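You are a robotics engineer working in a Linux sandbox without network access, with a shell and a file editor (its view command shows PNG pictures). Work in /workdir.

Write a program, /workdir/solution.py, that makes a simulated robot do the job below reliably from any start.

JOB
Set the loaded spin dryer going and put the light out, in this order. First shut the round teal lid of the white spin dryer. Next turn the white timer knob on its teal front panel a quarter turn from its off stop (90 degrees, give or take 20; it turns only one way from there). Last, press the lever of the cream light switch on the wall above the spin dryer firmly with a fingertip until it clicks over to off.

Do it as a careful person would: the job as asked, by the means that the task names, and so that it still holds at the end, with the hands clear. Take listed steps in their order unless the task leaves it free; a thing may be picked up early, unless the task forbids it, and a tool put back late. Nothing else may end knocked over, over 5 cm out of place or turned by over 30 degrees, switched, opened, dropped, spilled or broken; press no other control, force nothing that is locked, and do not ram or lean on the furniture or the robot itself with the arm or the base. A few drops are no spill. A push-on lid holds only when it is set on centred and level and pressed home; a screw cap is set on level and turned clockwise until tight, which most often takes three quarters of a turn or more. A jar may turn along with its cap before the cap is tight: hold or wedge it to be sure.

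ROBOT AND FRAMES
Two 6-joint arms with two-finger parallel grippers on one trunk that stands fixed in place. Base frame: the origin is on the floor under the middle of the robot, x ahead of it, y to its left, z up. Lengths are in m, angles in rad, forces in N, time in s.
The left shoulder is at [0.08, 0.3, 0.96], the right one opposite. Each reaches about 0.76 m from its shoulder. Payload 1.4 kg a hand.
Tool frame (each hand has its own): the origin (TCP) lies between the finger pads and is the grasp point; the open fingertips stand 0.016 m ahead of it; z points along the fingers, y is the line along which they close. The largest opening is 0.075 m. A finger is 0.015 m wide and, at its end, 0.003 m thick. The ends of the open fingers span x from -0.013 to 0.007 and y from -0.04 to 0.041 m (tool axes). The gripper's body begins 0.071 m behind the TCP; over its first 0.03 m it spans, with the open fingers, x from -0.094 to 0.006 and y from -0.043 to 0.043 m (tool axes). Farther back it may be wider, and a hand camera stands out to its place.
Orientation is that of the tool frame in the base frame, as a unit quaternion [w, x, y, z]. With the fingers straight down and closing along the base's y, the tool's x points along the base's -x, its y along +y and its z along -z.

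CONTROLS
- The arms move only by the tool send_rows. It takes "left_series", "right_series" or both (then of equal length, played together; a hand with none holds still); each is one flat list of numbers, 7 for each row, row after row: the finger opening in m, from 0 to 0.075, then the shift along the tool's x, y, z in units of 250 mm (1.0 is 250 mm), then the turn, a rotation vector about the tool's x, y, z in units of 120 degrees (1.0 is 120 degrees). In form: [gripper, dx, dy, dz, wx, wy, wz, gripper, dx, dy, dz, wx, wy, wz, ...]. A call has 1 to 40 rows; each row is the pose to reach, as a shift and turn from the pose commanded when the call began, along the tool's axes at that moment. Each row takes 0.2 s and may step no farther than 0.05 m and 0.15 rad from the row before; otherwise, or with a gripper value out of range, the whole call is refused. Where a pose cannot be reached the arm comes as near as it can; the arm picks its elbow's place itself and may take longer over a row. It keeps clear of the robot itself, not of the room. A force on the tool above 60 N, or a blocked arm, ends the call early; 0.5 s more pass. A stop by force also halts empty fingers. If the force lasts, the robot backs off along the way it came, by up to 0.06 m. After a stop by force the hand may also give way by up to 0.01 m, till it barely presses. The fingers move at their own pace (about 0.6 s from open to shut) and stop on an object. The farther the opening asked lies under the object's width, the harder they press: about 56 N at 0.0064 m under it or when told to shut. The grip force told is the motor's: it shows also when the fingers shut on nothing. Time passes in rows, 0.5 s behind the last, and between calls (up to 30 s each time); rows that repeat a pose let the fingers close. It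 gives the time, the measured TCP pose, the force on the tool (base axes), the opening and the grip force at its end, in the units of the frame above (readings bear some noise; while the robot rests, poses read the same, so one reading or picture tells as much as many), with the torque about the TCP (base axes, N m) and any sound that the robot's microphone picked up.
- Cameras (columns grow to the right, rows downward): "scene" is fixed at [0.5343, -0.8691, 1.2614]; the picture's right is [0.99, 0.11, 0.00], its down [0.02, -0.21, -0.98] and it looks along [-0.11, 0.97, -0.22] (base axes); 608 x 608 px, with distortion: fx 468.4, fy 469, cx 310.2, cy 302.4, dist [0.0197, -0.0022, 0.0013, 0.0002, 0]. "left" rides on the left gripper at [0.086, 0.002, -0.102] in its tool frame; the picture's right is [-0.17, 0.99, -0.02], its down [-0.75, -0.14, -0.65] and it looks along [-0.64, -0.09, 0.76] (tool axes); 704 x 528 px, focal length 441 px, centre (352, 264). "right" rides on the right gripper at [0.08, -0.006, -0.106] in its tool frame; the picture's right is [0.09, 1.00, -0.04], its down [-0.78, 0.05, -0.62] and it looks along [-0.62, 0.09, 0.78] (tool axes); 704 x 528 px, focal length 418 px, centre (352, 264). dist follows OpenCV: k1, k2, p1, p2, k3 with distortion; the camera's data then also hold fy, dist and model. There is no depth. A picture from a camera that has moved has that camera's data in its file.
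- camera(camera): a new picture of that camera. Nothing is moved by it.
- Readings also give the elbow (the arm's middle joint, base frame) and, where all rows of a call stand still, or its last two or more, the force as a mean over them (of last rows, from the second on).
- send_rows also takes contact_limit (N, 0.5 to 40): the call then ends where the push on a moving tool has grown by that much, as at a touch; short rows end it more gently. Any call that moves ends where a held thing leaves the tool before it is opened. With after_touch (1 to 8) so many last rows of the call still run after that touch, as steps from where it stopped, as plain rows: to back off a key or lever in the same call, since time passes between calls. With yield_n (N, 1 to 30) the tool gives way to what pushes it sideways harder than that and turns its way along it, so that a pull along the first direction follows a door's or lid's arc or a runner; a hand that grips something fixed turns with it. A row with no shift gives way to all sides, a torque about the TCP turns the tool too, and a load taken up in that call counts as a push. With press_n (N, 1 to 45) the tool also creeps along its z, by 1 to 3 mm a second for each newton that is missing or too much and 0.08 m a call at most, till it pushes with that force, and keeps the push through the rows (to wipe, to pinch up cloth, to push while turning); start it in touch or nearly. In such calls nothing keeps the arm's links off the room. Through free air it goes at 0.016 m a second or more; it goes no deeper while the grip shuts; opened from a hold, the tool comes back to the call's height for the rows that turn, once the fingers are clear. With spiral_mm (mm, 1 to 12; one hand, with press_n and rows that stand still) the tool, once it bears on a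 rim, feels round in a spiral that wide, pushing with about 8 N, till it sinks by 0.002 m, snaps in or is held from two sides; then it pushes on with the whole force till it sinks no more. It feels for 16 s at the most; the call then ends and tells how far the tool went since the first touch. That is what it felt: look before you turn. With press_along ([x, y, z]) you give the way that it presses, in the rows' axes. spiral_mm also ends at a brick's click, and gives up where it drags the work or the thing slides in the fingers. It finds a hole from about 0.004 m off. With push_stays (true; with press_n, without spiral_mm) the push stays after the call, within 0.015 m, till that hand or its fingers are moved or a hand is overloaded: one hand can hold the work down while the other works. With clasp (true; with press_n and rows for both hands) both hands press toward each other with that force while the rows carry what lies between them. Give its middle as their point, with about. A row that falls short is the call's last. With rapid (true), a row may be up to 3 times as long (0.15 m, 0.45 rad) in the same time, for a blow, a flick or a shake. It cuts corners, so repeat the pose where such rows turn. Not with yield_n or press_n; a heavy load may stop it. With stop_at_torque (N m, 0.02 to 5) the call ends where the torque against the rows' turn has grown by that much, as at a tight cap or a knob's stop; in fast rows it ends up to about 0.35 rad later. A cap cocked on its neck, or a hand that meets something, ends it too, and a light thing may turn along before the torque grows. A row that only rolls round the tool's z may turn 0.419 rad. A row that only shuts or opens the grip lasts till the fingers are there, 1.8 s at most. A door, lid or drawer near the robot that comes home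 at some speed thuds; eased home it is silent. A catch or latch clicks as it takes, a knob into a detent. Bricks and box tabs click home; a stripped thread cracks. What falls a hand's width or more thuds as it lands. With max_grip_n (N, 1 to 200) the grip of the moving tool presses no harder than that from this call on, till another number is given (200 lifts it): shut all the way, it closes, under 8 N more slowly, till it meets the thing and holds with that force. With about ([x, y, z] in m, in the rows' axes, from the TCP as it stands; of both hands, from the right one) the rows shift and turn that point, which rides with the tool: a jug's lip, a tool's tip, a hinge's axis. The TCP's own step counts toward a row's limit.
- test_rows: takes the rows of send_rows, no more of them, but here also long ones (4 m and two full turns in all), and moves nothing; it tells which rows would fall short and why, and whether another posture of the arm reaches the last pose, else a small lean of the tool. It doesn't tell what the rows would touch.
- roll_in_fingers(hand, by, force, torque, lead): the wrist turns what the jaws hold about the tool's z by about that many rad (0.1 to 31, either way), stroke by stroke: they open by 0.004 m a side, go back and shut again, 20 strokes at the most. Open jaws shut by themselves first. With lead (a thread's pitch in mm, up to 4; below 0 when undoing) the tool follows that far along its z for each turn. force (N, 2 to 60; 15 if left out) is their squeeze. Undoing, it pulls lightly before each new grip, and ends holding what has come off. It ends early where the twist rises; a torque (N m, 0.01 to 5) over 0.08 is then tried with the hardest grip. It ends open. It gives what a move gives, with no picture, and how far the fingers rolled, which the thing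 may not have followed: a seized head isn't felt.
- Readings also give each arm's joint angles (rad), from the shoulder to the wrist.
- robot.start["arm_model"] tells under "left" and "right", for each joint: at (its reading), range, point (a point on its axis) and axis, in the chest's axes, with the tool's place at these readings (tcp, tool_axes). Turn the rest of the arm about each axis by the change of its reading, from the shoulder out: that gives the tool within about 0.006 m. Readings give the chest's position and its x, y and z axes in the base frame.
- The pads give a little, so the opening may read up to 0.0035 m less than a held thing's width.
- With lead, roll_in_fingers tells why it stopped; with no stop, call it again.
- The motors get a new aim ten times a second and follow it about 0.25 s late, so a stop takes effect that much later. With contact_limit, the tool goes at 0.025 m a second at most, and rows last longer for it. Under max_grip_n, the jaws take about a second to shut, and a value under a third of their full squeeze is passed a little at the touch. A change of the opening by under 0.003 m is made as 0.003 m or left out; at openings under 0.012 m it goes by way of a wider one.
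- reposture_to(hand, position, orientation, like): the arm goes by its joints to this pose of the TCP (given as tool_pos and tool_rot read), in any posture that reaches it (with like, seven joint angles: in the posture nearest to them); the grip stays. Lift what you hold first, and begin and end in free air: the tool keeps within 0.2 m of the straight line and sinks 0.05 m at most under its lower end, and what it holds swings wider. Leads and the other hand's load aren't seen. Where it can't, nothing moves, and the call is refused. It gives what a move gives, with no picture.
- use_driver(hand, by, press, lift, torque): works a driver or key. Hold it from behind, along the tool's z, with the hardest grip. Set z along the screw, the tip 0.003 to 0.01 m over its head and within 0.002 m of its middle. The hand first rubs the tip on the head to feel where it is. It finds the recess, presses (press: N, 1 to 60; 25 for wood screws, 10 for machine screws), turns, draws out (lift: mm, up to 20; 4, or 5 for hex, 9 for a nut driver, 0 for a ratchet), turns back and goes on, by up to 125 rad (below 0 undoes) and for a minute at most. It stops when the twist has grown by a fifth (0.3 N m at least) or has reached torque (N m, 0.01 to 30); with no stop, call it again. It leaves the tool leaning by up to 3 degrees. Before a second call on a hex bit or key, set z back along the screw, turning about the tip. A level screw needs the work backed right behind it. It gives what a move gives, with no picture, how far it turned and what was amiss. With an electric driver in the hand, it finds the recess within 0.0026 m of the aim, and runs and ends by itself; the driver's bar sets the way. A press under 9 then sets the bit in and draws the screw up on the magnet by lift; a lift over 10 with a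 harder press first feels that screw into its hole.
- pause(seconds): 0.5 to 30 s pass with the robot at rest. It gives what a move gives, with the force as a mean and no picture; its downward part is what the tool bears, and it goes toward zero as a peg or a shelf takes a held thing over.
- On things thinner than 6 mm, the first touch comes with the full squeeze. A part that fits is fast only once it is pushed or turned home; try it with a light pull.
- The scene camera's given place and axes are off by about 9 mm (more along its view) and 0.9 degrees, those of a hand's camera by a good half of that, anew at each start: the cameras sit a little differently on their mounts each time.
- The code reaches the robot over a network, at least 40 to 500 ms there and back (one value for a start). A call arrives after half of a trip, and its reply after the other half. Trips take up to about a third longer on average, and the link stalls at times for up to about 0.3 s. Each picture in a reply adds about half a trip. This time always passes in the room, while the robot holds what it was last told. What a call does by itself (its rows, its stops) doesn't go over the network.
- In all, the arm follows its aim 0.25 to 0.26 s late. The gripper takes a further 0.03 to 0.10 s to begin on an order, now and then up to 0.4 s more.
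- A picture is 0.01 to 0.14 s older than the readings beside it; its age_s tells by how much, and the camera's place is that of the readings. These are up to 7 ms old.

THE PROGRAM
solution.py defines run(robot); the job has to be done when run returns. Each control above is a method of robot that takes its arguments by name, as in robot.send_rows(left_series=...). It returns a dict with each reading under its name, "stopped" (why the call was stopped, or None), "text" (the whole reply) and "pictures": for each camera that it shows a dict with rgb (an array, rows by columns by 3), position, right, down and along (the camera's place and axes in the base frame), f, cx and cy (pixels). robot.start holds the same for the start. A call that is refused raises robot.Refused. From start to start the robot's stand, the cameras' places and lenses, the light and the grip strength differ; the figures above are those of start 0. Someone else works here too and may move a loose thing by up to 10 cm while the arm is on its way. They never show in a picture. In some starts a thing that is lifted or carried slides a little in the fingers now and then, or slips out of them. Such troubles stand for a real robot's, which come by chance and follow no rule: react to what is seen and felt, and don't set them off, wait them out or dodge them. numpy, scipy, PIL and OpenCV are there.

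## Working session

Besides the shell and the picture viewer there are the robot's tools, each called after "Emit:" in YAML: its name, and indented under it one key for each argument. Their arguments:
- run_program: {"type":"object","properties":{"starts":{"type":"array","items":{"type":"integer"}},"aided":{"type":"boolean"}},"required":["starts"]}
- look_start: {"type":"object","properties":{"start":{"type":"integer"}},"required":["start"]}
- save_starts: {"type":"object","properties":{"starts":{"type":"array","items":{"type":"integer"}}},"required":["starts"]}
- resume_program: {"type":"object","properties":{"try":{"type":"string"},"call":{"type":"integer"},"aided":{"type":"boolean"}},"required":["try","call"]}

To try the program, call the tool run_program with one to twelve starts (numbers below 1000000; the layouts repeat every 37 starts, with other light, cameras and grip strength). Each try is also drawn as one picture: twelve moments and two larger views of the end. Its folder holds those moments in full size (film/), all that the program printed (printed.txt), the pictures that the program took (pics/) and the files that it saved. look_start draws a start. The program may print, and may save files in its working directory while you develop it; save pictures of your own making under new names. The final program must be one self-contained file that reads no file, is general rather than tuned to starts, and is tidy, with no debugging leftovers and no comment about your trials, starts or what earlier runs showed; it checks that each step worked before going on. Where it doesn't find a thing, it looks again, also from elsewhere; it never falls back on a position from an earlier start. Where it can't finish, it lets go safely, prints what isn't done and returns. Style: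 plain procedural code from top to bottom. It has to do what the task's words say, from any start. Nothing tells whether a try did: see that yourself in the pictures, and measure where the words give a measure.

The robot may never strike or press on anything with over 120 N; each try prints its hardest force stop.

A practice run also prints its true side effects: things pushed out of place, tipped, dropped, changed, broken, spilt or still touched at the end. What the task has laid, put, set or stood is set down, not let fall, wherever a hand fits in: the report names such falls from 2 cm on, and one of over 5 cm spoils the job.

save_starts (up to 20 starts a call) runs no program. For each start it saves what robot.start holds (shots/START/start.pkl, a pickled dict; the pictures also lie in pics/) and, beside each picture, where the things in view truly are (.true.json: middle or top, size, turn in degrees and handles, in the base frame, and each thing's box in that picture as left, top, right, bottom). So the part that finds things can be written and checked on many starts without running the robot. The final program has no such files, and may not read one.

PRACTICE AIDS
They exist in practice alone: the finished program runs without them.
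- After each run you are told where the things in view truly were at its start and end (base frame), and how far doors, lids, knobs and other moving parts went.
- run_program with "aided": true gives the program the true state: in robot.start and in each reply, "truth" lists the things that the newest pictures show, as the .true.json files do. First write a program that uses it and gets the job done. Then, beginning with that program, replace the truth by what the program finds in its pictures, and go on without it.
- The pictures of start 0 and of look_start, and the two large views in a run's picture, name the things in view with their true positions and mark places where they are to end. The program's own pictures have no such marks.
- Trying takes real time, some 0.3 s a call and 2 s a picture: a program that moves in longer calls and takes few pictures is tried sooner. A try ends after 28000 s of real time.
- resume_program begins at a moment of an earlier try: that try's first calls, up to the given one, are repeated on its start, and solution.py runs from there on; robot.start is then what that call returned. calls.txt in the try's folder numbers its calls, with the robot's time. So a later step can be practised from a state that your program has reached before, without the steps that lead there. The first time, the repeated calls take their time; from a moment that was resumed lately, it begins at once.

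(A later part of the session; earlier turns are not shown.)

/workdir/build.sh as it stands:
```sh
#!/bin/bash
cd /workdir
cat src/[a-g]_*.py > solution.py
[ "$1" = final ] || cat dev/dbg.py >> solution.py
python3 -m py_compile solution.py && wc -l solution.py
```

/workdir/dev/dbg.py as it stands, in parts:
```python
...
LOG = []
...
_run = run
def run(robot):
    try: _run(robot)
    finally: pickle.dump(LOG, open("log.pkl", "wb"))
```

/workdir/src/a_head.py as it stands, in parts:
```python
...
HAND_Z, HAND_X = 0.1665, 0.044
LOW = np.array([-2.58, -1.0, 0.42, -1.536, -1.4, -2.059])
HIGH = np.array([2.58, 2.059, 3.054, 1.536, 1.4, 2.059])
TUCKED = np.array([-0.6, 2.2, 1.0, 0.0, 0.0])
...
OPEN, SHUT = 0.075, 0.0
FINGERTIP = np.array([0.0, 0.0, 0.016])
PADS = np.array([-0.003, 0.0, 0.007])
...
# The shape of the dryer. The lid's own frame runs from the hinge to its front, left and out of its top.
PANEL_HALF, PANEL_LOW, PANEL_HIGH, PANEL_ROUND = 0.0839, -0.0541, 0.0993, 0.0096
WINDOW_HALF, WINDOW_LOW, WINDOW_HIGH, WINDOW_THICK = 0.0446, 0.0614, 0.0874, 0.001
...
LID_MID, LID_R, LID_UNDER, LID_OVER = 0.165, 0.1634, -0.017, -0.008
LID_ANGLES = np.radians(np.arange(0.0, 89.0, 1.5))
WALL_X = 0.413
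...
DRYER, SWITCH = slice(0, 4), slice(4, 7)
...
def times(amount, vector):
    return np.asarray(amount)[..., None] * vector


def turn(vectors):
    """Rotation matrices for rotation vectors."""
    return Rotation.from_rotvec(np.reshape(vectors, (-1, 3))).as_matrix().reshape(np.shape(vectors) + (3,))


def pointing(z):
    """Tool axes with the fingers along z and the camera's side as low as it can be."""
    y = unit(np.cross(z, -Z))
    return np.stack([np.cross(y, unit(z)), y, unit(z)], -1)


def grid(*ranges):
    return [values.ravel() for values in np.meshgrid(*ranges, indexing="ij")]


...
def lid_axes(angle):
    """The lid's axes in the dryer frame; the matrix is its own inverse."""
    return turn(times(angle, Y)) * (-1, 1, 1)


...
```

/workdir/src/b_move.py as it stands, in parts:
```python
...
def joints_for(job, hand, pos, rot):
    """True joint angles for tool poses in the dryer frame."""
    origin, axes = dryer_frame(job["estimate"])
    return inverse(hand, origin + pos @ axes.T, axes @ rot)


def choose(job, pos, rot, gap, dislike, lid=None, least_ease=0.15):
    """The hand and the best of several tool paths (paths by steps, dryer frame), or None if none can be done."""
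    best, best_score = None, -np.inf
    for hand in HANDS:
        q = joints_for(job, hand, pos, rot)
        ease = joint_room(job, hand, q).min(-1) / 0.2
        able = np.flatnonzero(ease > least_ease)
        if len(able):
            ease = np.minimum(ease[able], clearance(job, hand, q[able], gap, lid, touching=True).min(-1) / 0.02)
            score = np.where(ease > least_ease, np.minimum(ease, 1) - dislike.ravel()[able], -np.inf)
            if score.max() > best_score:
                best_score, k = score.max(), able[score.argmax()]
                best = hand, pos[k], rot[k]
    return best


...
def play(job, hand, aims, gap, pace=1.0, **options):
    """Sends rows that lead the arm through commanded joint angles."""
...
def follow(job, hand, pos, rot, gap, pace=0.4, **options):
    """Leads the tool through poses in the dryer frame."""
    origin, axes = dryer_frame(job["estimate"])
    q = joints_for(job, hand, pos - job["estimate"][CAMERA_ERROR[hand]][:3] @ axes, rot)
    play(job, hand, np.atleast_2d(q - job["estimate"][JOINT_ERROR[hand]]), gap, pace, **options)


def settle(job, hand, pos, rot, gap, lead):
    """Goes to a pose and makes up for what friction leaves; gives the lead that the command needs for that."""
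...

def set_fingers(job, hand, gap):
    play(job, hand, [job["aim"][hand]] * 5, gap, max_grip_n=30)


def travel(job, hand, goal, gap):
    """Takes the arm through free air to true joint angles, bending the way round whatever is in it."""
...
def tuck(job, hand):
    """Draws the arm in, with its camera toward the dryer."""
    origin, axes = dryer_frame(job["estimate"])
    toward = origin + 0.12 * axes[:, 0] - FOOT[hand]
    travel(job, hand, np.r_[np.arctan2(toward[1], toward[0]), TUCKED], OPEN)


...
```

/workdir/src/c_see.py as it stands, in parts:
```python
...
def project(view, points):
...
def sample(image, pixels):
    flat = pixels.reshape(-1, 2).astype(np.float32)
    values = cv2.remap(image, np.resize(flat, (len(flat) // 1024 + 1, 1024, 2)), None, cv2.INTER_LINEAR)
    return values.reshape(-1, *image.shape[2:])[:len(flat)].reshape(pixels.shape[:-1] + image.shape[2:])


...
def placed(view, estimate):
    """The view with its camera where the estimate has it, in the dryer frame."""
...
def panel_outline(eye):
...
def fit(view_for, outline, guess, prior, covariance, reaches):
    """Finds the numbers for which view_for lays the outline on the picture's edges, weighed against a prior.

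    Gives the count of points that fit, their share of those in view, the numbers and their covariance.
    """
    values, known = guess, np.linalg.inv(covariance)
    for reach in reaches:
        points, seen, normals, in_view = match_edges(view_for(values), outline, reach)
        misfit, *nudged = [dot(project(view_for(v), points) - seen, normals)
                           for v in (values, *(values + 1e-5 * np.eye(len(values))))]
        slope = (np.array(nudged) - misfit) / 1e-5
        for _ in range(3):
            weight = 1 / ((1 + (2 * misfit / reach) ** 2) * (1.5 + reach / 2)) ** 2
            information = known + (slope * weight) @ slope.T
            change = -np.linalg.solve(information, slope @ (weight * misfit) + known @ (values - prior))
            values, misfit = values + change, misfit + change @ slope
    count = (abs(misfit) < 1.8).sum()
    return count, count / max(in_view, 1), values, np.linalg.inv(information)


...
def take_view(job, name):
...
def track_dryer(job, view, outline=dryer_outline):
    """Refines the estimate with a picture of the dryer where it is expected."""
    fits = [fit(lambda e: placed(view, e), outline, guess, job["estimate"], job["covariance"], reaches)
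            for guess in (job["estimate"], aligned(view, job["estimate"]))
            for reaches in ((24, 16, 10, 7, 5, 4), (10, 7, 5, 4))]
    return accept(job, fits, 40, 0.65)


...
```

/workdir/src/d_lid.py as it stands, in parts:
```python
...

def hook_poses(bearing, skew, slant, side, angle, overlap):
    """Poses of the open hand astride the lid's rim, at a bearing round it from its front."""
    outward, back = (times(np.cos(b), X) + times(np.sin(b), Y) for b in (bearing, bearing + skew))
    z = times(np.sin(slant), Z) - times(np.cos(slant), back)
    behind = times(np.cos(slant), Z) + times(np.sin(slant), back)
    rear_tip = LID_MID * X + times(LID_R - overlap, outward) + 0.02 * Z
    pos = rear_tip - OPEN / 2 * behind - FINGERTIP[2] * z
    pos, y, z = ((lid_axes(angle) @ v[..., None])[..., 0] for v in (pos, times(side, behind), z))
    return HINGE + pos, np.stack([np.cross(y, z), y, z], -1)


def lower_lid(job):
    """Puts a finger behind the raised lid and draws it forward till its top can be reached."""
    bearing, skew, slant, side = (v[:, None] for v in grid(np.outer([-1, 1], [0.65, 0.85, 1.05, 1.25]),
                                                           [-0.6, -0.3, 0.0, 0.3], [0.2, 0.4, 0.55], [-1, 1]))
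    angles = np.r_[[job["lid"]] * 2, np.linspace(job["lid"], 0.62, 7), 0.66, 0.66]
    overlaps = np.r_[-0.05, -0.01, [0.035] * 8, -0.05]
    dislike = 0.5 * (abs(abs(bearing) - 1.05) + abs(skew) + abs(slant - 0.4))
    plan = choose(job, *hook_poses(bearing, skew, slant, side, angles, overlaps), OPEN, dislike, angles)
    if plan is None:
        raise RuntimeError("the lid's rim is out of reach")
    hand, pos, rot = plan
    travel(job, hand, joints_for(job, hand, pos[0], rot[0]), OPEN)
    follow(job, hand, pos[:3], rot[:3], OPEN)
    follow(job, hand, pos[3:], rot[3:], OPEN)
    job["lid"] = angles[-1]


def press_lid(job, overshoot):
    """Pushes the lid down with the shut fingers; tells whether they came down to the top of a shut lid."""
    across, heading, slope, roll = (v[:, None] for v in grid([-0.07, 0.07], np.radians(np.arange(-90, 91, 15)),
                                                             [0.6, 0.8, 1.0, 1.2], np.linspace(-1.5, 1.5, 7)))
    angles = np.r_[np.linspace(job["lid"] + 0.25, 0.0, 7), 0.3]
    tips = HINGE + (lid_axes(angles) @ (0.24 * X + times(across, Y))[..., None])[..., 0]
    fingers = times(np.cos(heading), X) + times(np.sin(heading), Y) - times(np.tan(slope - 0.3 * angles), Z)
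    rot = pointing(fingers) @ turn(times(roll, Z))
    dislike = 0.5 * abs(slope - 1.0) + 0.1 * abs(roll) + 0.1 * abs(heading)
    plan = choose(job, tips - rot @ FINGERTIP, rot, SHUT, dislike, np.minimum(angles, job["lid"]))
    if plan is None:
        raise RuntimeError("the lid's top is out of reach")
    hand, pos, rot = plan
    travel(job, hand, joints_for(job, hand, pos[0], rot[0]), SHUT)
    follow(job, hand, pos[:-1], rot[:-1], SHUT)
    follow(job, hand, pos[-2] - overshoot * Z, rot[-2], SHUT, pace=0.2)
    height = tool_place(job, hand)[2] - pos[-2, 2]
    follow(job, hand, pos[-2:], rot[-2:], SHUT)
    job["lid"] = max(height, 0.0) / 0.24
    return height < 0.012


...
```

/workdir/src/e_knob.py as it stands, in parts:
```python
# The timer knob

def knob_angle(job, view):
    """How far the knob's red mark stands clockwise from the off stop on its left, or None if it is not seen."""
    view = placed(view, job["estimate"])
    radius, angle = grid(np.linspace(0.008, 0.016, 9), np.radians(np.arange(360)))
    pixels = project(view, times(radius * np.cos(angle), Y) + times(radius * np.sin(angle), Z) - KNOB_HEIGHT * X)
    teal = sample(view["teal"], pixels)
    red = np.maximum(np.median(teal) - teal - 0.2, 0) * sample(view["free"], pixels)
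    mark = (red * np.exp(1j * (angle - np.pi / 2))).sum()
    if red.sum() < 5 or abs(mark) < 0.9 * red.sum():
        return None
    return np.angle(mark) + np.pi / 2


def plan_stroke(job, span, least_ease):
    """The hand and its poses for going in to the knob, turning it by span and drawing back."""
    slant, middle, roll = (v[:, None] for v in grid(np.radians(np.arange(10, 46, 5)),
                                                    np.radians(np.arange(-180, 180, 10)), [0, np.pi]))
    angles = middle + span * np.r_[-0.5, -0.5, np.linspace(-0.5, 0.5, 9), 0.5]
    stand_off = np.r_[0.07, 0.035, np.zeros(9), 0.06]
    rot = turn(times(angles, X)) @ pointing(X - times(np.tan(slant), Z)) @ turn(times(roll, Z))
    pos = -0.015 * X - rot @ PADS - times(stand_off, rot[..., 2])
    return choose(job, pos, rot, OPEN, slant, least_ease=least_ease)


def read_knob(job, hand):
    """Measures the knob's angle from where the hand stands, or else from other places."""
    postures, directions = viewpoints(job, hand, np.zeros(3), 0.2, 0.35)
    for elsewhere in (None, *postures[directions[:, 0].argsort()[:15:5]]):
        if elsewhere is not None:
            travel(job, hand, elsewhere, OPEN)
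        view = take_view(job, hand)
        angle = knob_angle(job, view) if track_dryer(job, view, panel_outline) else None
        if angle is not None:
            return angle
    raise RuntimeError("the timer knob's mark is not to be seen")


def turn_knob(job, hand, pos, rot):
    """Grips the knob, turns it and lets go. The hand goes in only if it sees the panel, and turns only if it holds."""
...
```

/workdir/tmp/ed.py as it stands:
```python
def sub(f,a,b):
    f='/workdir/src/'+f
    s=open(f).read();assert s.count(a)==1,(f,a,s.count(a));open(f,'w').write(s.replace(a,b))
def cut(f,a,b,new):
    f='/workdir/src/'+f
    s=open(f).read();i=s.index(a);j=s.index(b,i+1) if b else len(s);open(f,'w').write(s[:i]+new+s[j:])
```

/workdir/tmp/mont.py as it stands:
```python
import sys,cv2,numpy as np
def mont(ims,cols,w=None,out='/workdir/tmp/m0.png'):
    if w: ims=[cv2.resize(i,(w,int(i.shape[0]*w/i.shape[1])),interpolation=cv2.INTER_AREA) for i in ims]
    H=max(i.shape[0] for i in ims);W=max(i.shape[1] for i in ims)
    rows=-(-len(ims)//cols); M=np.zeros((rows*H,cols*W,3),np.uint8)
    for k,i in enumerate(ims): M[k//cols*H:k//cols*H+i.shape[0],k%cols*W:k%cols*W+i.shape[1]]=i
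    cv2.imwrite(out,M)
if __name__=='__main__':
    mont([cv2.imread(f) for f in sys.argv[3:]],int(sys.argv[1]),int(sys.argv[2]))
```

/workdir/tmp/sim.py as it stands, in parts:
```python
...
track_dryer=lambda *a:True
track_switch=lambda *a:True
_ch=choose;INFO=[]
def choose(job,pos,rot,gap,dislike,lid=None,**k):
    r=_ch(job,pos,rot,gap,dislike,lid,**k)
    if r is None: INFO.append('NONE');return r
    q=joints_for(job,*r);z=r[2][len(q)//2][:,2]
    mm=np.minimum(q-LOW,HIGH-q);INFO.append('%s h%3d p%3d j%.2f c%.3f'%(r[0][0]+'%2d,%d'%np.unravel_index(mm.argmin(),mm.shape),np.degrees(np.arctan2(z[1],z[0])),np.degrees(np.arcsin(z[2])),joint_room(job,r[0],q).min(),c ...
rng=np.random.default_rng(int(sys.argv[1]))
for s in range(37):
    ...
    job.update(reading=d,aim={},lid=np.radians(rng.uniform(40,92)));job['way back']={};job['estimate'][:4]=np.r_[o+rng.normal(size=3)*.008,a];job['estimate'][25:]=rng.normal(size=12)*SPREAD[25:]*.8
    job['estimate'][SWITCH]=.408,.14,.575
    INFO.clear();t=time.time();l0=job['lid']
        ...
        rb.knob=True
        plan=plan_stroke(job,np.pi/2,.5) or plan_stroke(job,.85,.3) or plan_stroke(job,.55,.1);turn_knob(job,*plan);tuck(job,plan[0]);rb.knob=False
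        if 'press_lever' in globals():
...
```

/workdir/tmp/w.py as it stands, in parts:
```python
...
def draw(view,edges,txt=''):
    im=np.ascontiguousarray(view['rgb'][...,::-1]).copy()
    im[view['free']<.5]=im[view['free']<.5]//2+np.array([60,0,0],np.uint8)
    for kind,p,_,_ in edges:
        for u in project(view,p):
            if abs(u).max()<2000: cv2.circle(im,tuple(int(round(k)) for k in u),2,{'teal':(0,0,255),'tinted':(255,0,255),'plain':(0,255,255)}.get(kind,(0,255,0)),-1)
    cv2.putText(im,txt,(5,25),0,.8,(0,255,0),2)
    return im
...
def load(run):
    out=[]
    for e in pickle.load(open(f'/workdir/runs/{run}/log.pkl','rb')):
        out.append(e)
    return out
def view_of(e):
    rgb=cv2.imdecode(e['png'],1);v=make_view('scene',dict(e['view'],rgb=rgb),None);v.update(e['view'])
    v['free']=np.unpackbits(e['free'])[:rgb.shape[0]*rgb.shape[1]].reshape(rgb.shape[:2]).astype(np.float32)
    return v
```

```bash
cd /workdir/tmp; python3 - <<'EOF'
from ed import *
cut('a_head.py','PANEL_HALF, PANEL_LOW','LID_ANGLES','''PANEL_HALF, PANEL_LOW, PANEL_HIGH, PANEL_ROUND = 0.083, -0.053, 0.0995, 0.006
WINDOW_HALF, WINDOW_LOW, WINDOW_HIGH, WINDOW_THICK = 0.0448, 0.0618, 0.0879, 0.0014
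KNOB_R, KNOB_FLANK, KNOB_HEIGHT, MARK_R = 0.0197, 0.0188, 0.0205, 0.0115
DRUM_X, DRUM_R, DRUM_TOP, SKIRT_Z = 0.195, 0.17, 0.125, -0.274
RIM_R, MOUTH_R, BASKET_R, BASKET_TOP = 0.16, 0.1493, 0.119, 0.105
HINGE = np.array([0.36, 0.0, 0.145])
LID_MID, LID_R, LID_UNDER, LID_OVER = 0.165, 0.1633, -0.018, -0.009
''')
sub('c_see.py','    count = (abs(misfit) < 1.8).sum()\n','''    view = view_for(values)
    millimetre = 0.001 * view["f"] / np.linalg.norm(points - view["position"], axis=-1)
    count = (abs(misfit) < np.maximum(1.8, millimetre)).sum()
''')
sub('d_lid.py','SHUT, pace=0.2)','SHUT, pace=0.08)')
sub('a_head.py','-1.536, -1.4,','-1.536, -1.45,')
sub('a_head.py',' 1.536, 1.4,',' 1.536, 1.45,')
sub('b_move.py','''def set_fingers(job, hand, gap):
    play(job, hand, [job["aim"][hand]] * 5, gap, max_grip_n=30)''','''def set_fingers(job, hand, gap, squeeze=30):
    play(job, hand, [job["aim"][hand]] * 3, gap, max_grip_n=squeeze)''')
open('../src/e_knob.py','w').write('''# The timer knob

def knob_angle(job, view):
    """How far the knob's red mark stands clockwise from the off stop on its left, or None if it is not seen."""
    view = placed(view, job["estimate"])
    face = -KNOB_HEIGHT * X
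    around = np.stack(grid(*[np.linspace(-KNOB_R, KNOB_R, 121)] * 2, [0]), -1)
    pixels = project(view, face + around[np.linalg.norm(around, axis=1) < KNOB_R] @ view["axes"].T)
    red, green, blue = sample(view["log"], pixels).T
    redness = (red - green - np.maximum(green - blue, 0)) * (sample(view["free"], pixels) > 0.99)
    marked = redness > max(0.2, 0.6 * redness.max())
    if marked.sum() < 15:
        return None
    angles = np.radians(np.arange(-10, 150))
    marks = project(view, face + MARK_R * (times(np.cos(angles), Y) + times(np.sin(angles), Z)))
    return angles[np.linalg.norm(marks - np.median(pixels[marked], 0), axis=1).argmin()]


def plan_stroke(job):
    """The hand and its poses for going in to the knob, giving it a quarter turn and drawing back.

    Where the wrist is short of room, the fingers rock a little on the knob as they turn it.
    """
    slant, flatten, skew, middle, roll = (v[:, None] for v in grid(
        np.radians(np.arange(10, 47, 4)), [0.0, 0.2], [0.0, 0.1, 0.2], np.radians(np.arange(-90, 91, 5)), [0, np.pi]))
    progress = np.r_[0, 0, np.linspace(0, 1, 9), 1]
    stand_off = np.r_[0.065, 0.03, np.zeros(9), 0.05]
    rot = (turn(times(2.5 * stand_off, Y)) @ turn(times(middle + (progress - 0.5) * np.radians(92), X))
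           @ turn(times(skew * (1 - 2 * progress), Z)) @ turn(times(slant - flatten * progress * (2 - progress), Y))
           @ pointing(X) @ turn(times(roll, Z)))
    pos = -0.015 * X - rot @ PADS - times(stand_off, rot[..., 2])
    plan = choose(job, pos, rot, OPEN, 0.5 * slant + 0.7 * flatten + 1.5 * skew)
    if plan is None:
        raise RuntimeError("the timer knob is out of reach")
    return plan


def turn_knob(job, squeeze):
    """Turns the knob in one stroke, as it runs back once it is let go; gives the angle at which it was let go."""
    hand, pos, rot = plan_stroke(job)
    travel(job, hand, joints_for(job, hand, pos[0], rot[0]), OPEN)
    if not track_dryer(job, take_view(job, hand), panel_outline):
        raise RuntimeError("the front panel is not where it was seen")
    lead = settle(job, hand, pos[1], rot[1], OPEN, np.zeros(3))
    lead = settle(job, hand, pos[2], rot[2], OPEN, lead)
    set_fingers(job, hand, SHUT, squeeze)
    angle, way_out = None, 0
    if abs(job["reading"][hand + "_finger_gap"] - 2 * KNOB_R) < 0.007:
        follow(job, hand, pos[3:-1] + lead / 2, rot[3:-1], SHUT, pace=0.6)
        view = take_view(job, hand)
        track_dryer(job, view, panel_outline)
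        angle, way_out = knob_angle(job, view), -1
    set_fingers(job, hand, OPEN)
    follow(job, hand, pos[way_out], rot[way_out], OPEN)
    tuck(job, hand)
    return angle


def set_timer(job):
    for squeeze in (25, 45, 60):
        angle = turn_knob(job, squeeze)
        print("KNOB", angle and np.degrees(angle))
        return


''')
sub('b_move.py','lid=None, least_ease=0.15):','lid=None):')
sub('b_move.py','np.flatnonzero(ease > least_ease)','np.flatnonzero(ease > 0)')
sub('b_move.py','ease > least_ease,','ease > 0,')
s=open('sim.py').read()
i=s.index('        plan=plan_stroke');j=s.index('\n',i)
s=s[:i]+'        turn_knob(job,25);rb.knob=False'+s[j:]
s=s.replace('track_switch=','knob_angle=lambda *a:1.57\ntrack_switch=').replace("    job['estimate'][SWITCH]=","    job['estimate'][[28,34]]+=.03\n    job['estimate'][SWITCH]=")
s=s.replace("));return r\nrng",")+(' k%2d'%np.degrees(abs(r[2][2][0,1])) if len(q)==12 else ''));return r\nrng")
open('sim.py','w').write(s)
EOF
python3 sim.py 2
```

```text
 0 53 l 8,3 h-60 p-11 j0.36 c0.022 | l 0,2 h-90 p-52 j0.52 c0.021 | r 2,3 h 11 p-23 j0.21 c0.025 k 0 | l 2,2 h-29 p  0 j0.26 c0.033 367 1.0s
 1 90 l 8,3 h-55 p-13 j0.16 c0.003 | l 0,2 h-90 p-52 j0.31 c0.021 | r 2,3 h  9 p-19 j0.23 c0.030 k 0 | l 2,2 h-29 p  5 j0.24 c0.033 400 0.9s
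 2 75 l 8,3 h-62 p-16 j0.61 c0.022 | l 0,2 h-75 p-52 j0.23 c0.023 | r10,4 h  7 p-20 j0.21 c0.030 k 0 | l 2,2 h-40 p  5 j0.27 c0.021 384 0.8s
 3 45                          | l 0,2 h-90 p-51 j0.50 c0.024 | r10,3 h 13 p-22 j0.22 c0.025 k 0 | l 2,2 h-20 p  0 j0.29 c0.045 310 0.9s
 4 83 l10,2 h-34 p-41 j0.22 c0.007 | l 6,2 h-90 p-52 j0.68 c0.021 | l 1,4 h-20 p-37 j0.20 c0.021 k 0 | l 0,4 h  0 p  0 j0.54 c0.029 431 2.9s
 5 55 l 8,3 h-60 p-12 j0.44 c0.022 | l 0,2 h-90 p-52 j0.44 c0.021 | r 2,3 h 16 p-25 j0.15 c0.018 k 0 | l 2,2 h-25 p  5 j0.30 c0.039 375 1.1s
 6 47                          | l 6,2 h-90 p-51 j0.63 c0.026 | l 2,4 h-17 p-38 j0.22 c0.021 k 0 | l 0,4 h  0 p  0 j0.59 c0.029 360 2.6s
 7 86 l 8,3 h-47 p-20 j0.33 c0.016 | l 0,2 h-90 p-52 j0.74 c0.021 | r 2,3 h 11 p-23 j0.18 c0.025 k 0 | l 2,2 h-20 p  0 j0.29 c0.045 389 1.6s
 8 90 l 8,3 h-55 p-13 j0.01 c0.001 | l 0,2 h-90 p-52 j0.74 c0.021 | r 2,3 h  7 p-20 j0.21 c0.030 k 0 | l 2,2 h-14 p  0 j0.21 c0.051 400 2.0s
 9 46                          | l 0,2 h-90 p-51 j0.39 c0.023 | r 2,3 h  9 p-19 j0.22 c0.030 k 0 | l 2,2 h-25 p  0 j0.24 c0.039 313 1.3s
10 69 l 8,3 h-61 p-15 j0.44 c0.022 | l 0,2 h-90 p-52 j0.79 c0.021 | r10,4 h 15 p-21 j0.15 c0.016 k11 | l 2,2 h-14 p  0 j0.31 c0.051 341 1.4s
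11 78 l 8,3 h-63 p-17 j0.52 c0.022 | l 0,2 h-75 p-52 j0.37 c0.023 | r 2,3 h 11 p-23 j0.24 c0.025 k 0 | l 2,2 h-25 p 10 j0.25 c0.038 378 0.9s
12 42                          | l 0,2 h-75 p-51 j0.63 c0.020 | r 2,3 h  9 p-24 j0.23 c0.025 k 0 | l 2,2 h-14 p  5 j0.22 c0.051 325 2.0s
13 74 l 8,3 h-62 p-16 j0.54 c0.022 | l 0,2 h-59 p-52 j0.30 c0.019 | r11,4 h 14 p-16 j0.20 c0.026 k 5 | l 2,2 h-29 p 10 j0.25 c0.032 381 1.2s
14 52 l 8,3 h-60 p-11 j0.30 c0.022 | l 0,2 h-90 p-52 j0.20 c0.021 | r 2,3 h 11 p-28 j0.23 c0.018 k 0 | l 2,2 h-20 p 10 j0.24 c0.045 375 1.2s
15 72 l 8,3 h-62 p-16 j0.56 c0.022 | l 0,2 h-90 p-52 j0.68 c0.021 | r10,4 h 18 p-24 j0.11 c0.010 k11 | l 2,2 h-20 p  0 j0.25 c0.045 342 1.1s
16 78 l 8,3 h-63 p-17 j0.47 c0.022 | l 0,2 h-90 p-52 j0.55 c0.021 | r 2,3 h  9 p-15 j0.21 c0.034 k 0 | l 2,2 h-29 p  0 j0.27 c0.033 370 1.0s
17 53 l 8,3 h-60 p-11 j0.46 c0.022 | l 0,2 h-90 p-52 j0.83 c0.021 | r 2,3 h 10 p-14 j0.22 c0.025 k11 | l 0,4 h-14 p  0 j0.28 c0.051 351 1.4s
18 64 l10,2 h-61 p-14 j0.45 c0.022 | l 0,2 h-90 p-52 j0.64 c0.021 | r 2,3 h 15 p-21 j0.22 c0.016 k11 | l 2,2 h-29 p  0 j0.22 c0.033 356 1.4s
19 63 l10,2 h-61 p-14 j0.36 c0.022 | l 0,2 h-90 p-52 j0.63 c0.021 | r 2,3 h  9 p-32 j0.18 c0.011 k 0 | l 2,2 h-29 p  0 j0.26 c0.033 358 1.5s
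20 84 l 8,3 h-63 p-18 j0.46 c0.018 | l 0,2 h-90 p-52 j0.38 c0.021 | r11,4 h 18 p-24 j0.19 c0.014 k 5 | l 2,2 h-25 p  5 j0.25 c0.039 378 1.1s
21 42                          | l 0,3 h-75 p-51 j1.02 c0.020 | r10,4 h 22 p-20 j0.06 c0.008 k11 | l 0,4 h-10 p  0 j0.23 c0.046 290 1.0s
22 64 l10,2 h-61 p-14 j0.41 c0.022 | l 0,2 h-90 p-52 j0.48 c0.021 | r 2,3 h  9 p-24 j0.23 c0.025 k 0 | l 2,2 h-19 p  5 j0.20 c0.045 372 1.3s
23 90 l 0,2 h-47 p-21 j0.18 c0.003 | l 0,2 h-90 p-52 j0.73 c0.021 | r10,3 h 13 p-26 j0.25 c0.018 k 0 | l 2,2 h-20 p  0 j0.29 c0.045 396 1.9s
24 89 l 8,3 h-55 p-13 j0.14 c0.008 | l 0,2 h-75 p-52 j0.40 c0.023 | r 2,3 h  7 p-20 j0.21 c0.030 k 0 | l 2,2 h-25 p 10 j0.27 c0.038 395 1.4s
25 57 l 8,3 h-60 p-12 j0.46 c0.022 | l 0,2 h-90 p-52 j0.21 c0.021 | r 2,3 h  8 p-28 j0.19 c0.018 k 0 | l 2,2 h-35 p  5 j0.20 c0.027 370 0.9s
26 44                          | l 0,4 h-90 p-51 j0.74 c0.024 | l 1,4 h-20 p-37 j0.21 c0.021 k 0 | l 0,4 h  0 p  0 j0.53 c0.029 366 2.7s
27 73 l10,2 h-62 p-16 j0.32 c0.022 | l 0,2 h-90 p-52 j0.72 c0.021 | r 2,3 h  9 p-32 j0.12 c0.011 k 0 | l 2,2 h-20 p  0 j0.28 c0.045 363 1.9s
28 59 l 8,3 h-60 p-12 j0.53 c0.022 | l 0,2 h-90 p-52 j0.25 c0.021 | r 2,3 h 11 p-23 j0.22 c0.025 k 0 | l 2,2 h-20 p 10 j0.22 c0.045 368 1.2s
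29 86 l 8,3 h-54 p-12 j0.15 c0.016 | l 0,2 h-90 p-52 j0.41 c0.021 | r 2,3 h  9 p-19 j0.24 c0.030 k 0 | l 2,2 h-25 p  5 j0.20 c0.039 393 1.4s
30 79 l10,2 h-63 p-17 j0.51 c0.022 | l 0,2 h-75 p-52 j0.39 c0.023 | r 2,3 h  9 p-19 j0.21 c0.030 k 0 | l 2,2 h-25 p 10 j0.21 c0.038 387 1.4s
31 54 l 8,3 h-60 p-11 j0.46 c0.022 | l 0,2 h-90 p-52 j0.22 c0.021 | r11,4 h 16 p-25 j0.20 c0.018 k 0 | l 2,2 h-35 p  5 j0.26 c0.027 371 1.3s
32 64 l 8,2 h-42 p-28 j0.38 c0.022 | l 6,2 h-90 p-52 j0.72 c0.021 | l11,3 h-14 p-35 j0.21 c0.029 k 5 | l 0,4 h  0 p  0 j0.48 c0.029 396 3.1s
33 81 l10,2 h-63 p-18 j0.28 c0.022 | l 0,2 h-90 p-52 j0.80 c0.021 | r 2,3 h 12 p-31 j0.15 c0.011 k 0 | l 2,2 h-14 p  0 j0.32 c0.051 381 1.9s
34 88 l10,3 h-55 p-12 j0.21 c0.011 | l 0,2 h-90 p-52 j0.22 c0.021 | r 2,3 h 11 p-18 j0.21 c0.026 k 5 | l 2,2 h-35 p  5 j0.26 c0.027 394 0.9s
35 47                          | l 0,2 h-75 p-51 j0.27 c0.017 | r11,4 h 11 p-18 j0.23 c0.030 k 0 | l 2,2 h-29 p  5 j0.21 c0.033 336 1.3s
36 86 l 8,3 h-54 p-12 j0.11 c0.016 | l 0,2 h-90 p-52 j0.42 c0.021 | r 2,3 h  7 p-20 j0.21 c0.030 k 0 | l 2,2 h-25 p  5 j0.27 c0.039 395 1.0s
```

```bash
cd /workdir/tmp; python3 - <<'EOF'
from ed import *
cut('d_lid.py','def hook_poses','def lower_lid','''def on_lid(angle, vectors):
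    """Vectors of the lid's own frame in the dryer's axes."""
    return (lid_axes(angle) @ vectors[..., None])[..., 0]


def hook_poses(bearing, skew, slant, side, angle, overlap):
    """Poses of the open hand astride the lid's rim, at a bearing round it from its front."""
    outward, back = (times(np.cos(b), X) + times(np.sin(b), Y) for b in (bearing, bearing + skew))
    lean = np.minimum(angle, np.radians(76))
    z = on_lid(lean, times(np.sin(slant), Z) - times(np.cos(slant), back))
    behind = on_lid(lean, times(np.cos(slant), Z) + times(np.sin(slant), back))
    rear_tip = HINGE + on_lid(angle, LID_MID * X + times(LID_R - overlap, outward) + 0.02 * Z)
    y = times(side, behind)
    return rear_tip - OPEN / 2 * behind - FINGERTIP[2] * z, np.stack([np.cross(y, z), y, z], -1)


''')
sub('d_lid.py','(lid_axes(angles) @ (0.24 * X + times(across, Y))[..., None])[..., 0]','on_lid(angles, 0.24 * X + times(across, Y))')
s=open('../dev/dbg.py').read()
s=s.replace('''    try: _run(robot)
    finally: pickle.dump(LOG, open("log.pkl", "wb"))''','''    import contextlib
    try:
        with open("trace.txt", "w") as f, contextlib.redirect_stdout(f): _run(robot)
    except Exception as e: print("EXC", repr(e), [(f.name, f.lineno) for f in traceback.extract_tb(e.__traceback__) if f.name != "g"])
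    pickle.dump(LOG, open("log.pkl", "wb"))
    print(" | ".join(l.strip() for l in open("trace.txt") if l[0] != " "))''')
open('../dev/dbg.py','w').write(s)
EOF
python3 sim.py 2 | awk '$2>82'; ../build.sh
```

```text
 1 90 l 8,3 h-55 p-13 j0.16 c0.012 | l 0,2 h-90 p-52 j0.31 c0.021 | r 2,3 h  9 p-19 j0.23 c0.030 k 0 | l 2,2 h-29 p  5 j0.24 c0.033 396 1.0s
 4 83 l10,2 h-38 p-25 j0.22 c0.004 | l 6,2 h-90 p-52 j0.68 c0.021 | l 1,4 h-20 p-37 j0.20 c0.021 k 0 | l 0,4 h  0 p  0 j0.54 c0.029 445 3.0s
 7 86 l 8,3 h-51 p-16 j0.29 c0.021 | l 0,2 h-90 p-52 j0.74 c0.021 | r 2,3 h 11 p-23 j0.18 c0.025 k 0 | l 2,2 h-20 p  0 j0.29 c0.045 387 1.6s
 8 90 l 8,3 h-51 p-17 j0.27 c0.017 | l 0,2 h-90 p-52 j0.74 c0.021 | r 2,3 h  7 p-20 j0.21 c0.030 k 0 | l 2,2 h-14 p  0 j0.21 c0.051 396 1.6s
20 84 l 8,3 h-63 p-18 j0.46 c0.017 | l 0,2 h-90 p-52 j0.38 c0.021 | r11,4 h 18 p-24 j0.19 c0.014 k 5 | l 2,2 h-25 p  5 j0.25 c0.039 375 1.0s
23 90 l 8,3 h-51 p-17 j0.26 c0.019 | l 0,2 h-90 p-52 j0.73 c0.021 | r10,3 h 13 p-26 j0.25 c0.018 k 0 | l 2,2 h-20 p  0 j0.29 c0.045 387 1.8s
24 89 l 8,3 h-55 p-13 j0.14 c0.012 | l 0,2 h-75 p-52 j0.40 c0.023 | r 2,3 h  7 p-20 j0.21 c0.030 k 0 | l 2,2 h-25 p 10 j0.27 c0.038 390 1.3s
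29 86 l 8,3 h-54 p-12 j0.15 c0.013 | l 0,2 h-90 p-52 j0.41 c0.021 | r 2,3 h  9 p-19 j0.24 c0.030 k 0 | l 2,2 h-25 p  5 j0.20 c0.039 391 1.2s
34 88 l 8,3 h-58 p -8 j0.17 c0.019 | l 0,2 h-90 p-52 j0.22 c0.021 | r 2,3 h 11 p-18 j0.21 c0.026 k 5 | l 2,2 h-35 p  5 j0.26 c0.027 389 0.8s
36 86 l 8,3 h-51 p-16 j0.36 c0.021 | l 0,2 h-90 p-52 j0.42 c0.021 | r 2,3 h  7 p-20 j0.21 c0.030 k 0 | l 2,2 h-25 p  5 j0.27 c0.039 392 0.9s
945 solution.py
```

Emit:
run_program:
  starts: [21,32,36,18,2,10]
  aided: true

```text
start 21: the program ran to its end; ended at 142 s after 76 calls; force stops 0; side effects: none; picture: runs/009_start21/film.png
truly, at the start (base frame, m): spin dryer lid middle [0.584, 0.015, 0.964], turned to 62.4 degrees (shut 0.0, open 88.0); spin dryer timer middle [0.377, -0.182, 0.675], turned to 0.0 degrees (shut 0.0, open 180.0); sink light switch middle [0.577, 0.201, 1.254], turned to 36.0 degrees (shut 0.0, open 36.0); spin dryer plug middle [0.554, 0.234, 0.62], turned -47.0 degrees; spin dryer basket middle [0.526, -0.04, 0.627], turned to 0.0 degrees (shut 0.0, open 360.0)
truly, at the end (base frame, m): spin dryer lid middle [0.525, -0.042, 0.812], turned to -0.0 degrees (shut 0.0, open 88.0); spin dryer timer middle [0.377, -0.182, 0.675], turned to 3.9 degrees (shut 0.0, open 180.0); sink light switch middle [0.577, 0.201, 1.254], turned to 36.0 degrees (shut 0.0, open 36.0)
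truly, parts that move: spin dryer lid turns from 0 (shut) to 88 (open) degrees: 62.4 at the start, -0 to 62.4 on the way, -0 at the end; spin dryer timer turns from 0 (shut) to 180 (open) degrees: 0 at the start, 0 to 80.8 on the way, 3.9 at the end; sink light switch turns from 0 (shut) to 36 (open) degrees: 36 at the start, 36 to 36 on the way, 36 at the end; spin dryer basket turns from 0 (shut) to 360 (open) degrees: 0 at the start, 0 to 9188.6 on the way, 9188.6 at the end
LID 63.0 [62.4, 0.0, 36.0] | survey | survey | lower_lid | LID 40.5 [40.2, 0.0, 36.0] | press_lid | felt True 0.0031 | LID 0.0 [-0.0, 0.0, 36.0] | turn_knob | KNOB 87.0 | switch_off

start 32: the program ran to its end; ended at 146 s after 78 calls; force stops 0; side effects: none; picture: runs/009_start32/film.png
truly, at the start (base frame, m): spin dryer lid middle [0.433, 0.643, 0.97], turned to 71.9 degrees (shut 0.0, open 88.0); spin dryer timer middle [0.441, 0.332, 0.669], turned to 0.0 degrees (shut 0.0, open 180.0); sink light switch middle [0.291, 0.737, 1.247], turned to 36.0 degrees (shut 0.0, open 36.0); spin dryer plug middle [0.251, 0.743, 0.614], turned 1.0 degrees; spin dryer basket middle [0.436, 0.538, 0.62], turned to 0.0 degrees (shut 0.0, open 360.0)
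truly, at the end (base frame, m): spin dryer lid middle [0.436, 0.536, 0.805], turned to -0.0 degrees (shut 0.0, open 88.0); spin dryer timer middle [0.441, 0.332, 0.669], turned to 3.9 degrees (shut 0.0, open 180.0); sink light switch middle [0.291, 0.737, 1.247], turned to 36.0 degrees (shut 0.0, open 36.0)
truly, parts that move: spin dryer lid turns from 0 (shut) to 88 (open) degrees: 71.9 at the start, -0 to 71.9 on the way, -0 at the end; spin dryer timer turns from 0 (shut) to 180 (open) degrees: 0 at the start, 0 to 91.7 on the way, 3.9 at the end; sink light switch turns from 0 (shut) to 36 (open) degrees: 36 at the start, 36 to 36 on the way, 36 at the end; spin dryer basket turns from 0 (shut) to 360 (open) degrees: 0 at the start, 0 to 7307.6 on the way, 7307.6 at the end
LID 69.0 [71.9, 0.0, 36.0] | survey | survey | lower_lid | LID 39.0 [38.9, 0.0, 36.0] | press_lid | felt True 0.0 | LID 0.0 [-0.0, 0.0, 36.0] | turn_knob | KNOB None | switch_off

start 36: the program ran to its end; ended at 133 s after 77 calls; force stops 0; side effects: none; picture: runs/009_start36/film.png
truly, at the start (base frame, m): spin dryer lid middle [0.765, 0.224, 0.983], turned to 76.7 degrees (shut 0.0, open 88.0); spin dryer timer middle [0.557, -0.024, 0.678], turned to 0.0 degrees (shut 0.0, open 180.0); spin dryer plug middle [0.685, 0.409, 0.623], turned -40.0 degrees; spin dryer basket middle [0.689, 0.134, 0.629], turned to 0.0 degrees (shut 0.0, open 360.0)
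truly, at the end (base frame, m): spin dryer lid middle [0.688, 0.132, 0.814], turned to -0.0 degrees (shut 0.0, open 88.0); spin dryer timer middle [0.557, -0.024, 0.678], turned to 4.0 degrees (shut 0.0, open 180.0); sink light switch middle [0.712, 0.379, 1.256], turned to 36.0 degrees (shut 0.0, open 36.0)
truly, parts that move: spin dryer lid turns from 0 (shut) to 88 (open) degrees: 76.7 at the start, -0 to 76.7 on the way, -0 at the end; spin dryer timer turns from 0 (shut) to 180 (open) degrees: 0 at the start, 0 to 89.4 on the way, 4 at the end; spin dryer basket turns from 0 (shut) to 360 (open) degrees: 0 at the start, 0 to 6007.4 on the way, 6007.4 at the end; sink light switch turns from 0 (shut) to 36 (open) degrees: 36 at the start, 36 to 36 on the way, 36 at the end
LID 75.0 [76.7, 0.0, None] | survey | survey | lower_lid | LID 42.0 [42.4, 0.0, None] | press_lid | felt True 0.0 | LID 0.0 [-0.0, 0.0, None] | turn_knob | KNOB None | switch_off

start 18: the program ran to its end; ended at 137 s after 79 calls; force stops 0; side effects: none; picture: runs/009_start18/film.png
truly, at the start (base frame, m): spin dryer lid middle [0.702, 0.116, 0.992], turned to 88.0 degrees (shut 0.0, open 88.0); spin dryer timer middle [0.441, -0.127, 0.681], turned to 0.0 degrees (shut 0.0, open 180.0); sink light switch middle [0.644, 0.254, 1.259], turned to 36.0 degrees (shut 0.0, open 36.0); spin dryer plug middle [0.622, 0.287, 0.626], turned -47.0 degrees; spin dryer basket middle [0.591, 0.013, 0.632], turned to 0.0 degrees (shut 0.0, open 360.0)
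truly, at the end (base frame, m): spin dryer lid middle [0.59, 0.012, 0.817], turned to -0.0 degrees (shut 0.0, open 88.0); spin dryer timer middle [0.441, -0.127, 0.681], turned to 4.0 degrees (shut 0.0, open 180.0); sink light switch middle [0.644, 0.254, 1.259], turned to 36.0 degrees (shut 0.0, open 36.0)
truly, parts that move: spin dryer lid turns from 0 (shut) to 88 (open) degrees: 88 at the start, -0 to 88 on the way, -0 at the end; spin dryer timer turns from 0 (shut) to 180 (open) degrees: 0 at the start, 0 to 92.3 on the way, 4 at the end; sink light switch turns from 0 (shut) to 36 (open) degrees: 36 at the start, 36 to 36 on the way, 36 at the end; spin dryer basket turns from 0 (shut) to 360 (open) degrees: 0 at the start, 0 to 7848.8 on the way, 7848.8 at the end
LID 85.5 [88.0, 0.0, 36.0] | survey | survey | lower_lid | LID 40.5 [40.8, 0.0, 36.0] | press_lid | felt True 0.0 | LID 0.0 [-0.0, 0.0, 36.0] | turn_knob | KNOB 98.0 | switch_off

start 2: the program ran to its end; ended at 131 s after 78 calls; force stops 0; side effects: none; picture: runs/009_start2/film.png
truly, at the start (base frame, m): spin dryer lid middle [0.743, 0.097, 0.963], turned to 67.1 degrees (shut 0.0, open 88.0); spin dryer timer middle [0.558, -0.136, 0.668], turned to 0.0 degrees (shut 0.0, open 180.0); sink light switch middle [0.703, 0.27, 1.246], turned to 36.0 degrees (shut 0.0, open 36.0); spin dryer plug middle [0.676, 0.301, 0.613], turned -39.0 degrees
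truly, at the end (base frame, m): spin dryer lid middle [0.685, 0.023, 0.804], turned to -0.0 degrees (shut 0.0, open 88.0); spin dryer timer middle [0.558, -0.136, 0.668], turned to 3.8 degrees (shut 0.0, open 180.0); sink light switch middle [0.703, 0.27, 1.246], turned to 36.0 degrees (shut 0.0, open 36.0)
truly, parts that move: spin dryer lid turns from 0 (shut) to 88 (open) degrees: 67.1 at the start, -0 to 67.1 on the way, -0 at the end; spin dryer timer turns from 0 (shut) to 180 (open) degrees: 0 at the start, 0 to 88.7 on the way, 3.8 at the end; sink light switch turns from 0 (shut) to 36 (open) degrees: 36 at the start, 36 to 36 on the way, 36 at the end; spin dryer basket turns from 0 (shut) to 360 (open) degrees: 0 at the start, 0 to 6977.6 on the way, 6977.6 at the end
LID 66.0 [67.1, 0.0, 36.0] | survey | survey | lower_lid | LID 42.0 [41.0, 0.0, 36.0] | press_lid | felt True 0.0007 | LID 0.0 [-0.0, 0.0, 36.0] | turn_knob | KNOB 96.00000000000001 | switch_off

start 10: the program ran to its end; ended at 118 s after 74 calls; force stops 0; side effects: none; picture: runs/009_start10/film.png
truly, at the start (base frame, m): spin dryer lid middle [0.653, -0.007, 0.983], turned to 76.0 degrees (shut 0.0, open 88.0); spin dryer timer middle [0.414, -0.223, 0.678], turned to 0.0 degrees (shut 0.0, open 180.0); spin dryer basket middle [0.567, -0.085, 0.63], turned to 0.0 degrees (shut 0.0, open 360.0); spin dryer plug middle [0.601, 0.189, 0.623], turned -48.0 degrees
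truly, at the end (base frame, m): spin dryer lid middle [0.565, -0.086, 0.815], turned to -0.0 degrees (shut 0.0, open 88.0); spin dryer timer middle [0.414, -0.223, 0.678], turned to 4.0 degrees (shut 0.0, open 180.0); sink light switch middle [0.623, 0.155, 1.257], turned to 36.0 degrees (shut 0.0, open 36.0)
truly, parts that move: spin dryer lid turns from 0 (shut) to 88 (open) degrees: 76 at the start, -0 to 76 on the way, -0 at the end; spin dryer timer turns from 0 (shut) to 180 (open) degrees: 0 at the start, 0 to 89.5 on the way, 4 at the end; spin dryer basket turns from 0 (shut) to 360 (open) degrees: 0 at the start, 0 to 6852.2 on the way, 6852.2 at the end; sink light switch turns from 0 (shut) to 36 (open) degrees: 36 at the start, 36 to 36 on the way, 36 at the end
LID 76.5 [76.0, 0.0, None] | survey | survey | lower_lid | LID 40.5 [40.4, 0.0, None] | press_lid | felt True 0.0092 | LID 0.0 [-0.0, 0.0, None] | turn_knob | KNOB None | switch_off
```

```bash
cd /workdir/tmp; sed -n '/^turn_knob/,/^KNOB/p' ../runs/009_start21/trace.txt ../runs/009_start10/trace.txt | cut -c1-150; cat > u3.py <<'EOF'
exec(open('w.py').read())
ims=[]
for s in [21,32,36,18,2,10]:
    L=[e for e in load('009_start%d'%s) if 'turn_knob' in e['where']]
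    e=L[1];v=placed(view_of(e),e['after']);ims.append(draw(v,panel_outline(v['position']),'%d'%s))
mont(ims,3,600)
EOF
python3 u3.py
```

```text
turn_knob
  choose right z [ 0.801  0.209 -0.562] x [-0.57  -0.024 -0.821] joint 0.04 room 0.014
    r t 85.1 at [-0.074 -0.018  0.038] lag [ 0. -3.  1.] F [ 2. -1.  1.] g 0.075 [-0.0, 0.0, 36.0]  
  view 12 right
  fit True 85 0.99 jump [ 2.  1. -0.] [ 8. -4. -1.] dryer [ 0.372 -0.172  0.678  0.762] sw [0. 0. 0.]
    r t 89.2 at [-0.049 -0.009  0.017] lag [-1. -2.  1.] F [-2. -1.  3.] g 0.075 [-0.0, 0.0, 36.0]  
    r t 90.2 at [-0.048 -0.007  0.015] lag [-1. -1.  0.] F [-2. -1.  2.] g 0.075 [-0.0, 0.0, 36.0]  
    r t 92.0 at [-0.025 -0.003  0.003] lag [-3. -2.  4.] F [-7. -3.  7.] g 0.0747 [-0.0, 0.0, 36.0]  
    r t 93.0 at [-0.024 -0.002  0.003] lag [-5. -3.  6.] F [-11.  -2.  10.] g 0.0747 [-0.0, 0.0, 36.0]  
    r t 93.9 at [-0.024 -0.002  0.003] lag [-6. -3.  8.] F [-13.  -2.  13.] g 0.0746 [-0.0, 0.0, 36.0]  
    r t 94.9 at [-0.024 -0.002  0.003] lag [-8. -4. 10.] F [-15.  -1.  14.] g 0.0745 [-0.0, 0.0, 36.0]  
    r t 95.9 at [-0.024 -0.002  0.003] lag [-9. -4. 11.] F [-18.  -1.  18.] g 0.0745 [-0.0, 0.0, 36.0]  
    r t 98.9 at [-0.022  0.002 -0.003] lag [-7. -1.  6.] F [-10.   1.  11.] g 0.042 [-0.0, 0.4, 36.0]  
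    r t 105.0 at [-0.021  0.003 -0.001] lag [-2.  2.  2.] F [-4. -1. -3.] g 0.041 [-0.0, 80.8, 36.0]  
  view 13 right
  fit True 59 1.0 jump [1. 0. 0.] [ 5. -3.  2.] dryer [ 0.371 -0.172  0.679  0.762] sw [0. 0. 0.]
    r t 108.5 at [-0.026  0.007 -0.007] lag [-7.  7. -6.] F [-7.  1. -1.] g 0.0744 [-0.0, 70.5, 36.0]  
    r t 113.7 at [-0.066 -0.019  0.013] lag [-1.  5. -2.] F [ 1.  1. -2.] g 0.0749 [-0.0, 23.9, 36.0]  
    r t 121.0 at [-0.111  0.065  0.327] lag [ 3. -1.  3.] F [ 2. -1.  2.] g 0.0749 [-0.0, 3.9, 36.0]  
KNOB 87.0
turn_knob
  choose right z [ 0.794  0.092 -0.601] x [-0.564 -0.257 -0.785] joint 0.11 room 0.016
    r t 73.9 at [-0.073 -0.008  0.043] lag [ 1. -1.  2.] F [2. 1. 2.] g 0.075 [-0.0, 0.0, None]  
  view 12 right
  fit True 76 0.92 jump [0. 0. 0.] [1. 1. 1.] dryer [ 0.415 -0.22   0.682  0.729] sw [0. 0. 0.]
    r t 77.0 at [-0.049 -0.006  0.017] lag [-1. -2.  0.] F [-1. -1.  2.] g 0.075 [-0.0, 0.0, None]  
    r t 77.8 at [-0.046 -0.005  0.018] lag [ 1. -2.  1.] F [ 0. -1.  3.] g 0.075 [-0.0, 0.0, None]  
    r t 79.1 at [-0.023 -0.002  0.004] lag [-2. -2.  3.] F [-5. -1.  7.] g 0.075 [-0.0, 0.0, None]  
    r t 79.9 at [-0.023 -0.002  0.003] lag [-2. -3.  5.] F [-6. -1.  8.] g 0.0747 [-0.0, 0.0, None]  
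    r t 80.6 at [-0.023 -0.002  0.003] lag [-2. -3.  7.] F [-8.  1. 10.] g 0.0747 [-0.0, 0.0, None]  
    r t 81.4 at [-0.023 -0.002  0.002] lag [-2. -4.  9.] F [-10.   1.  12.] g 0.0747 [-0.0, 0.0, None]  
    r t 84.3 at [-0.02  -0.001 -0.003] lag [ 0. -2.  3.] F [-2.  0.  0.] g 0.042 [-0.0, 0.8, None]  
    r t 89.7 at [-0.021  0.002 -0.001] lag [0. 1. 0.] F [-1.  3. -2.] g 0.0393 [-0.0, 89.5, None]  
  view 13 right
  fit True 54 0.98 jump [0. 0. 0.] [1. 2. 2.] dryer [ 0.415 -0.22   0.682  0.729] sw [0. 0. 0.]
    r t 92.4 at [-0.025  0.006 -0.004] lag [-3.  3. -3.] F [-1.  1. -0.] g 0.075 [-0.0, 80.3, None]  
    r t 95.3 at [-0.065 -0.016  0.019] lag [-1.  5. -2.] F [ 0.  1. -1.] g 0.075 [-0.0, 53.7, None]  
    r t 101.0 at [-0.126  0.103  0.324] lag [2. 1. 3.] F [ 2. -1.  3.] g 0.075 [-0.0, 4.0, None]  
KNOB None
```

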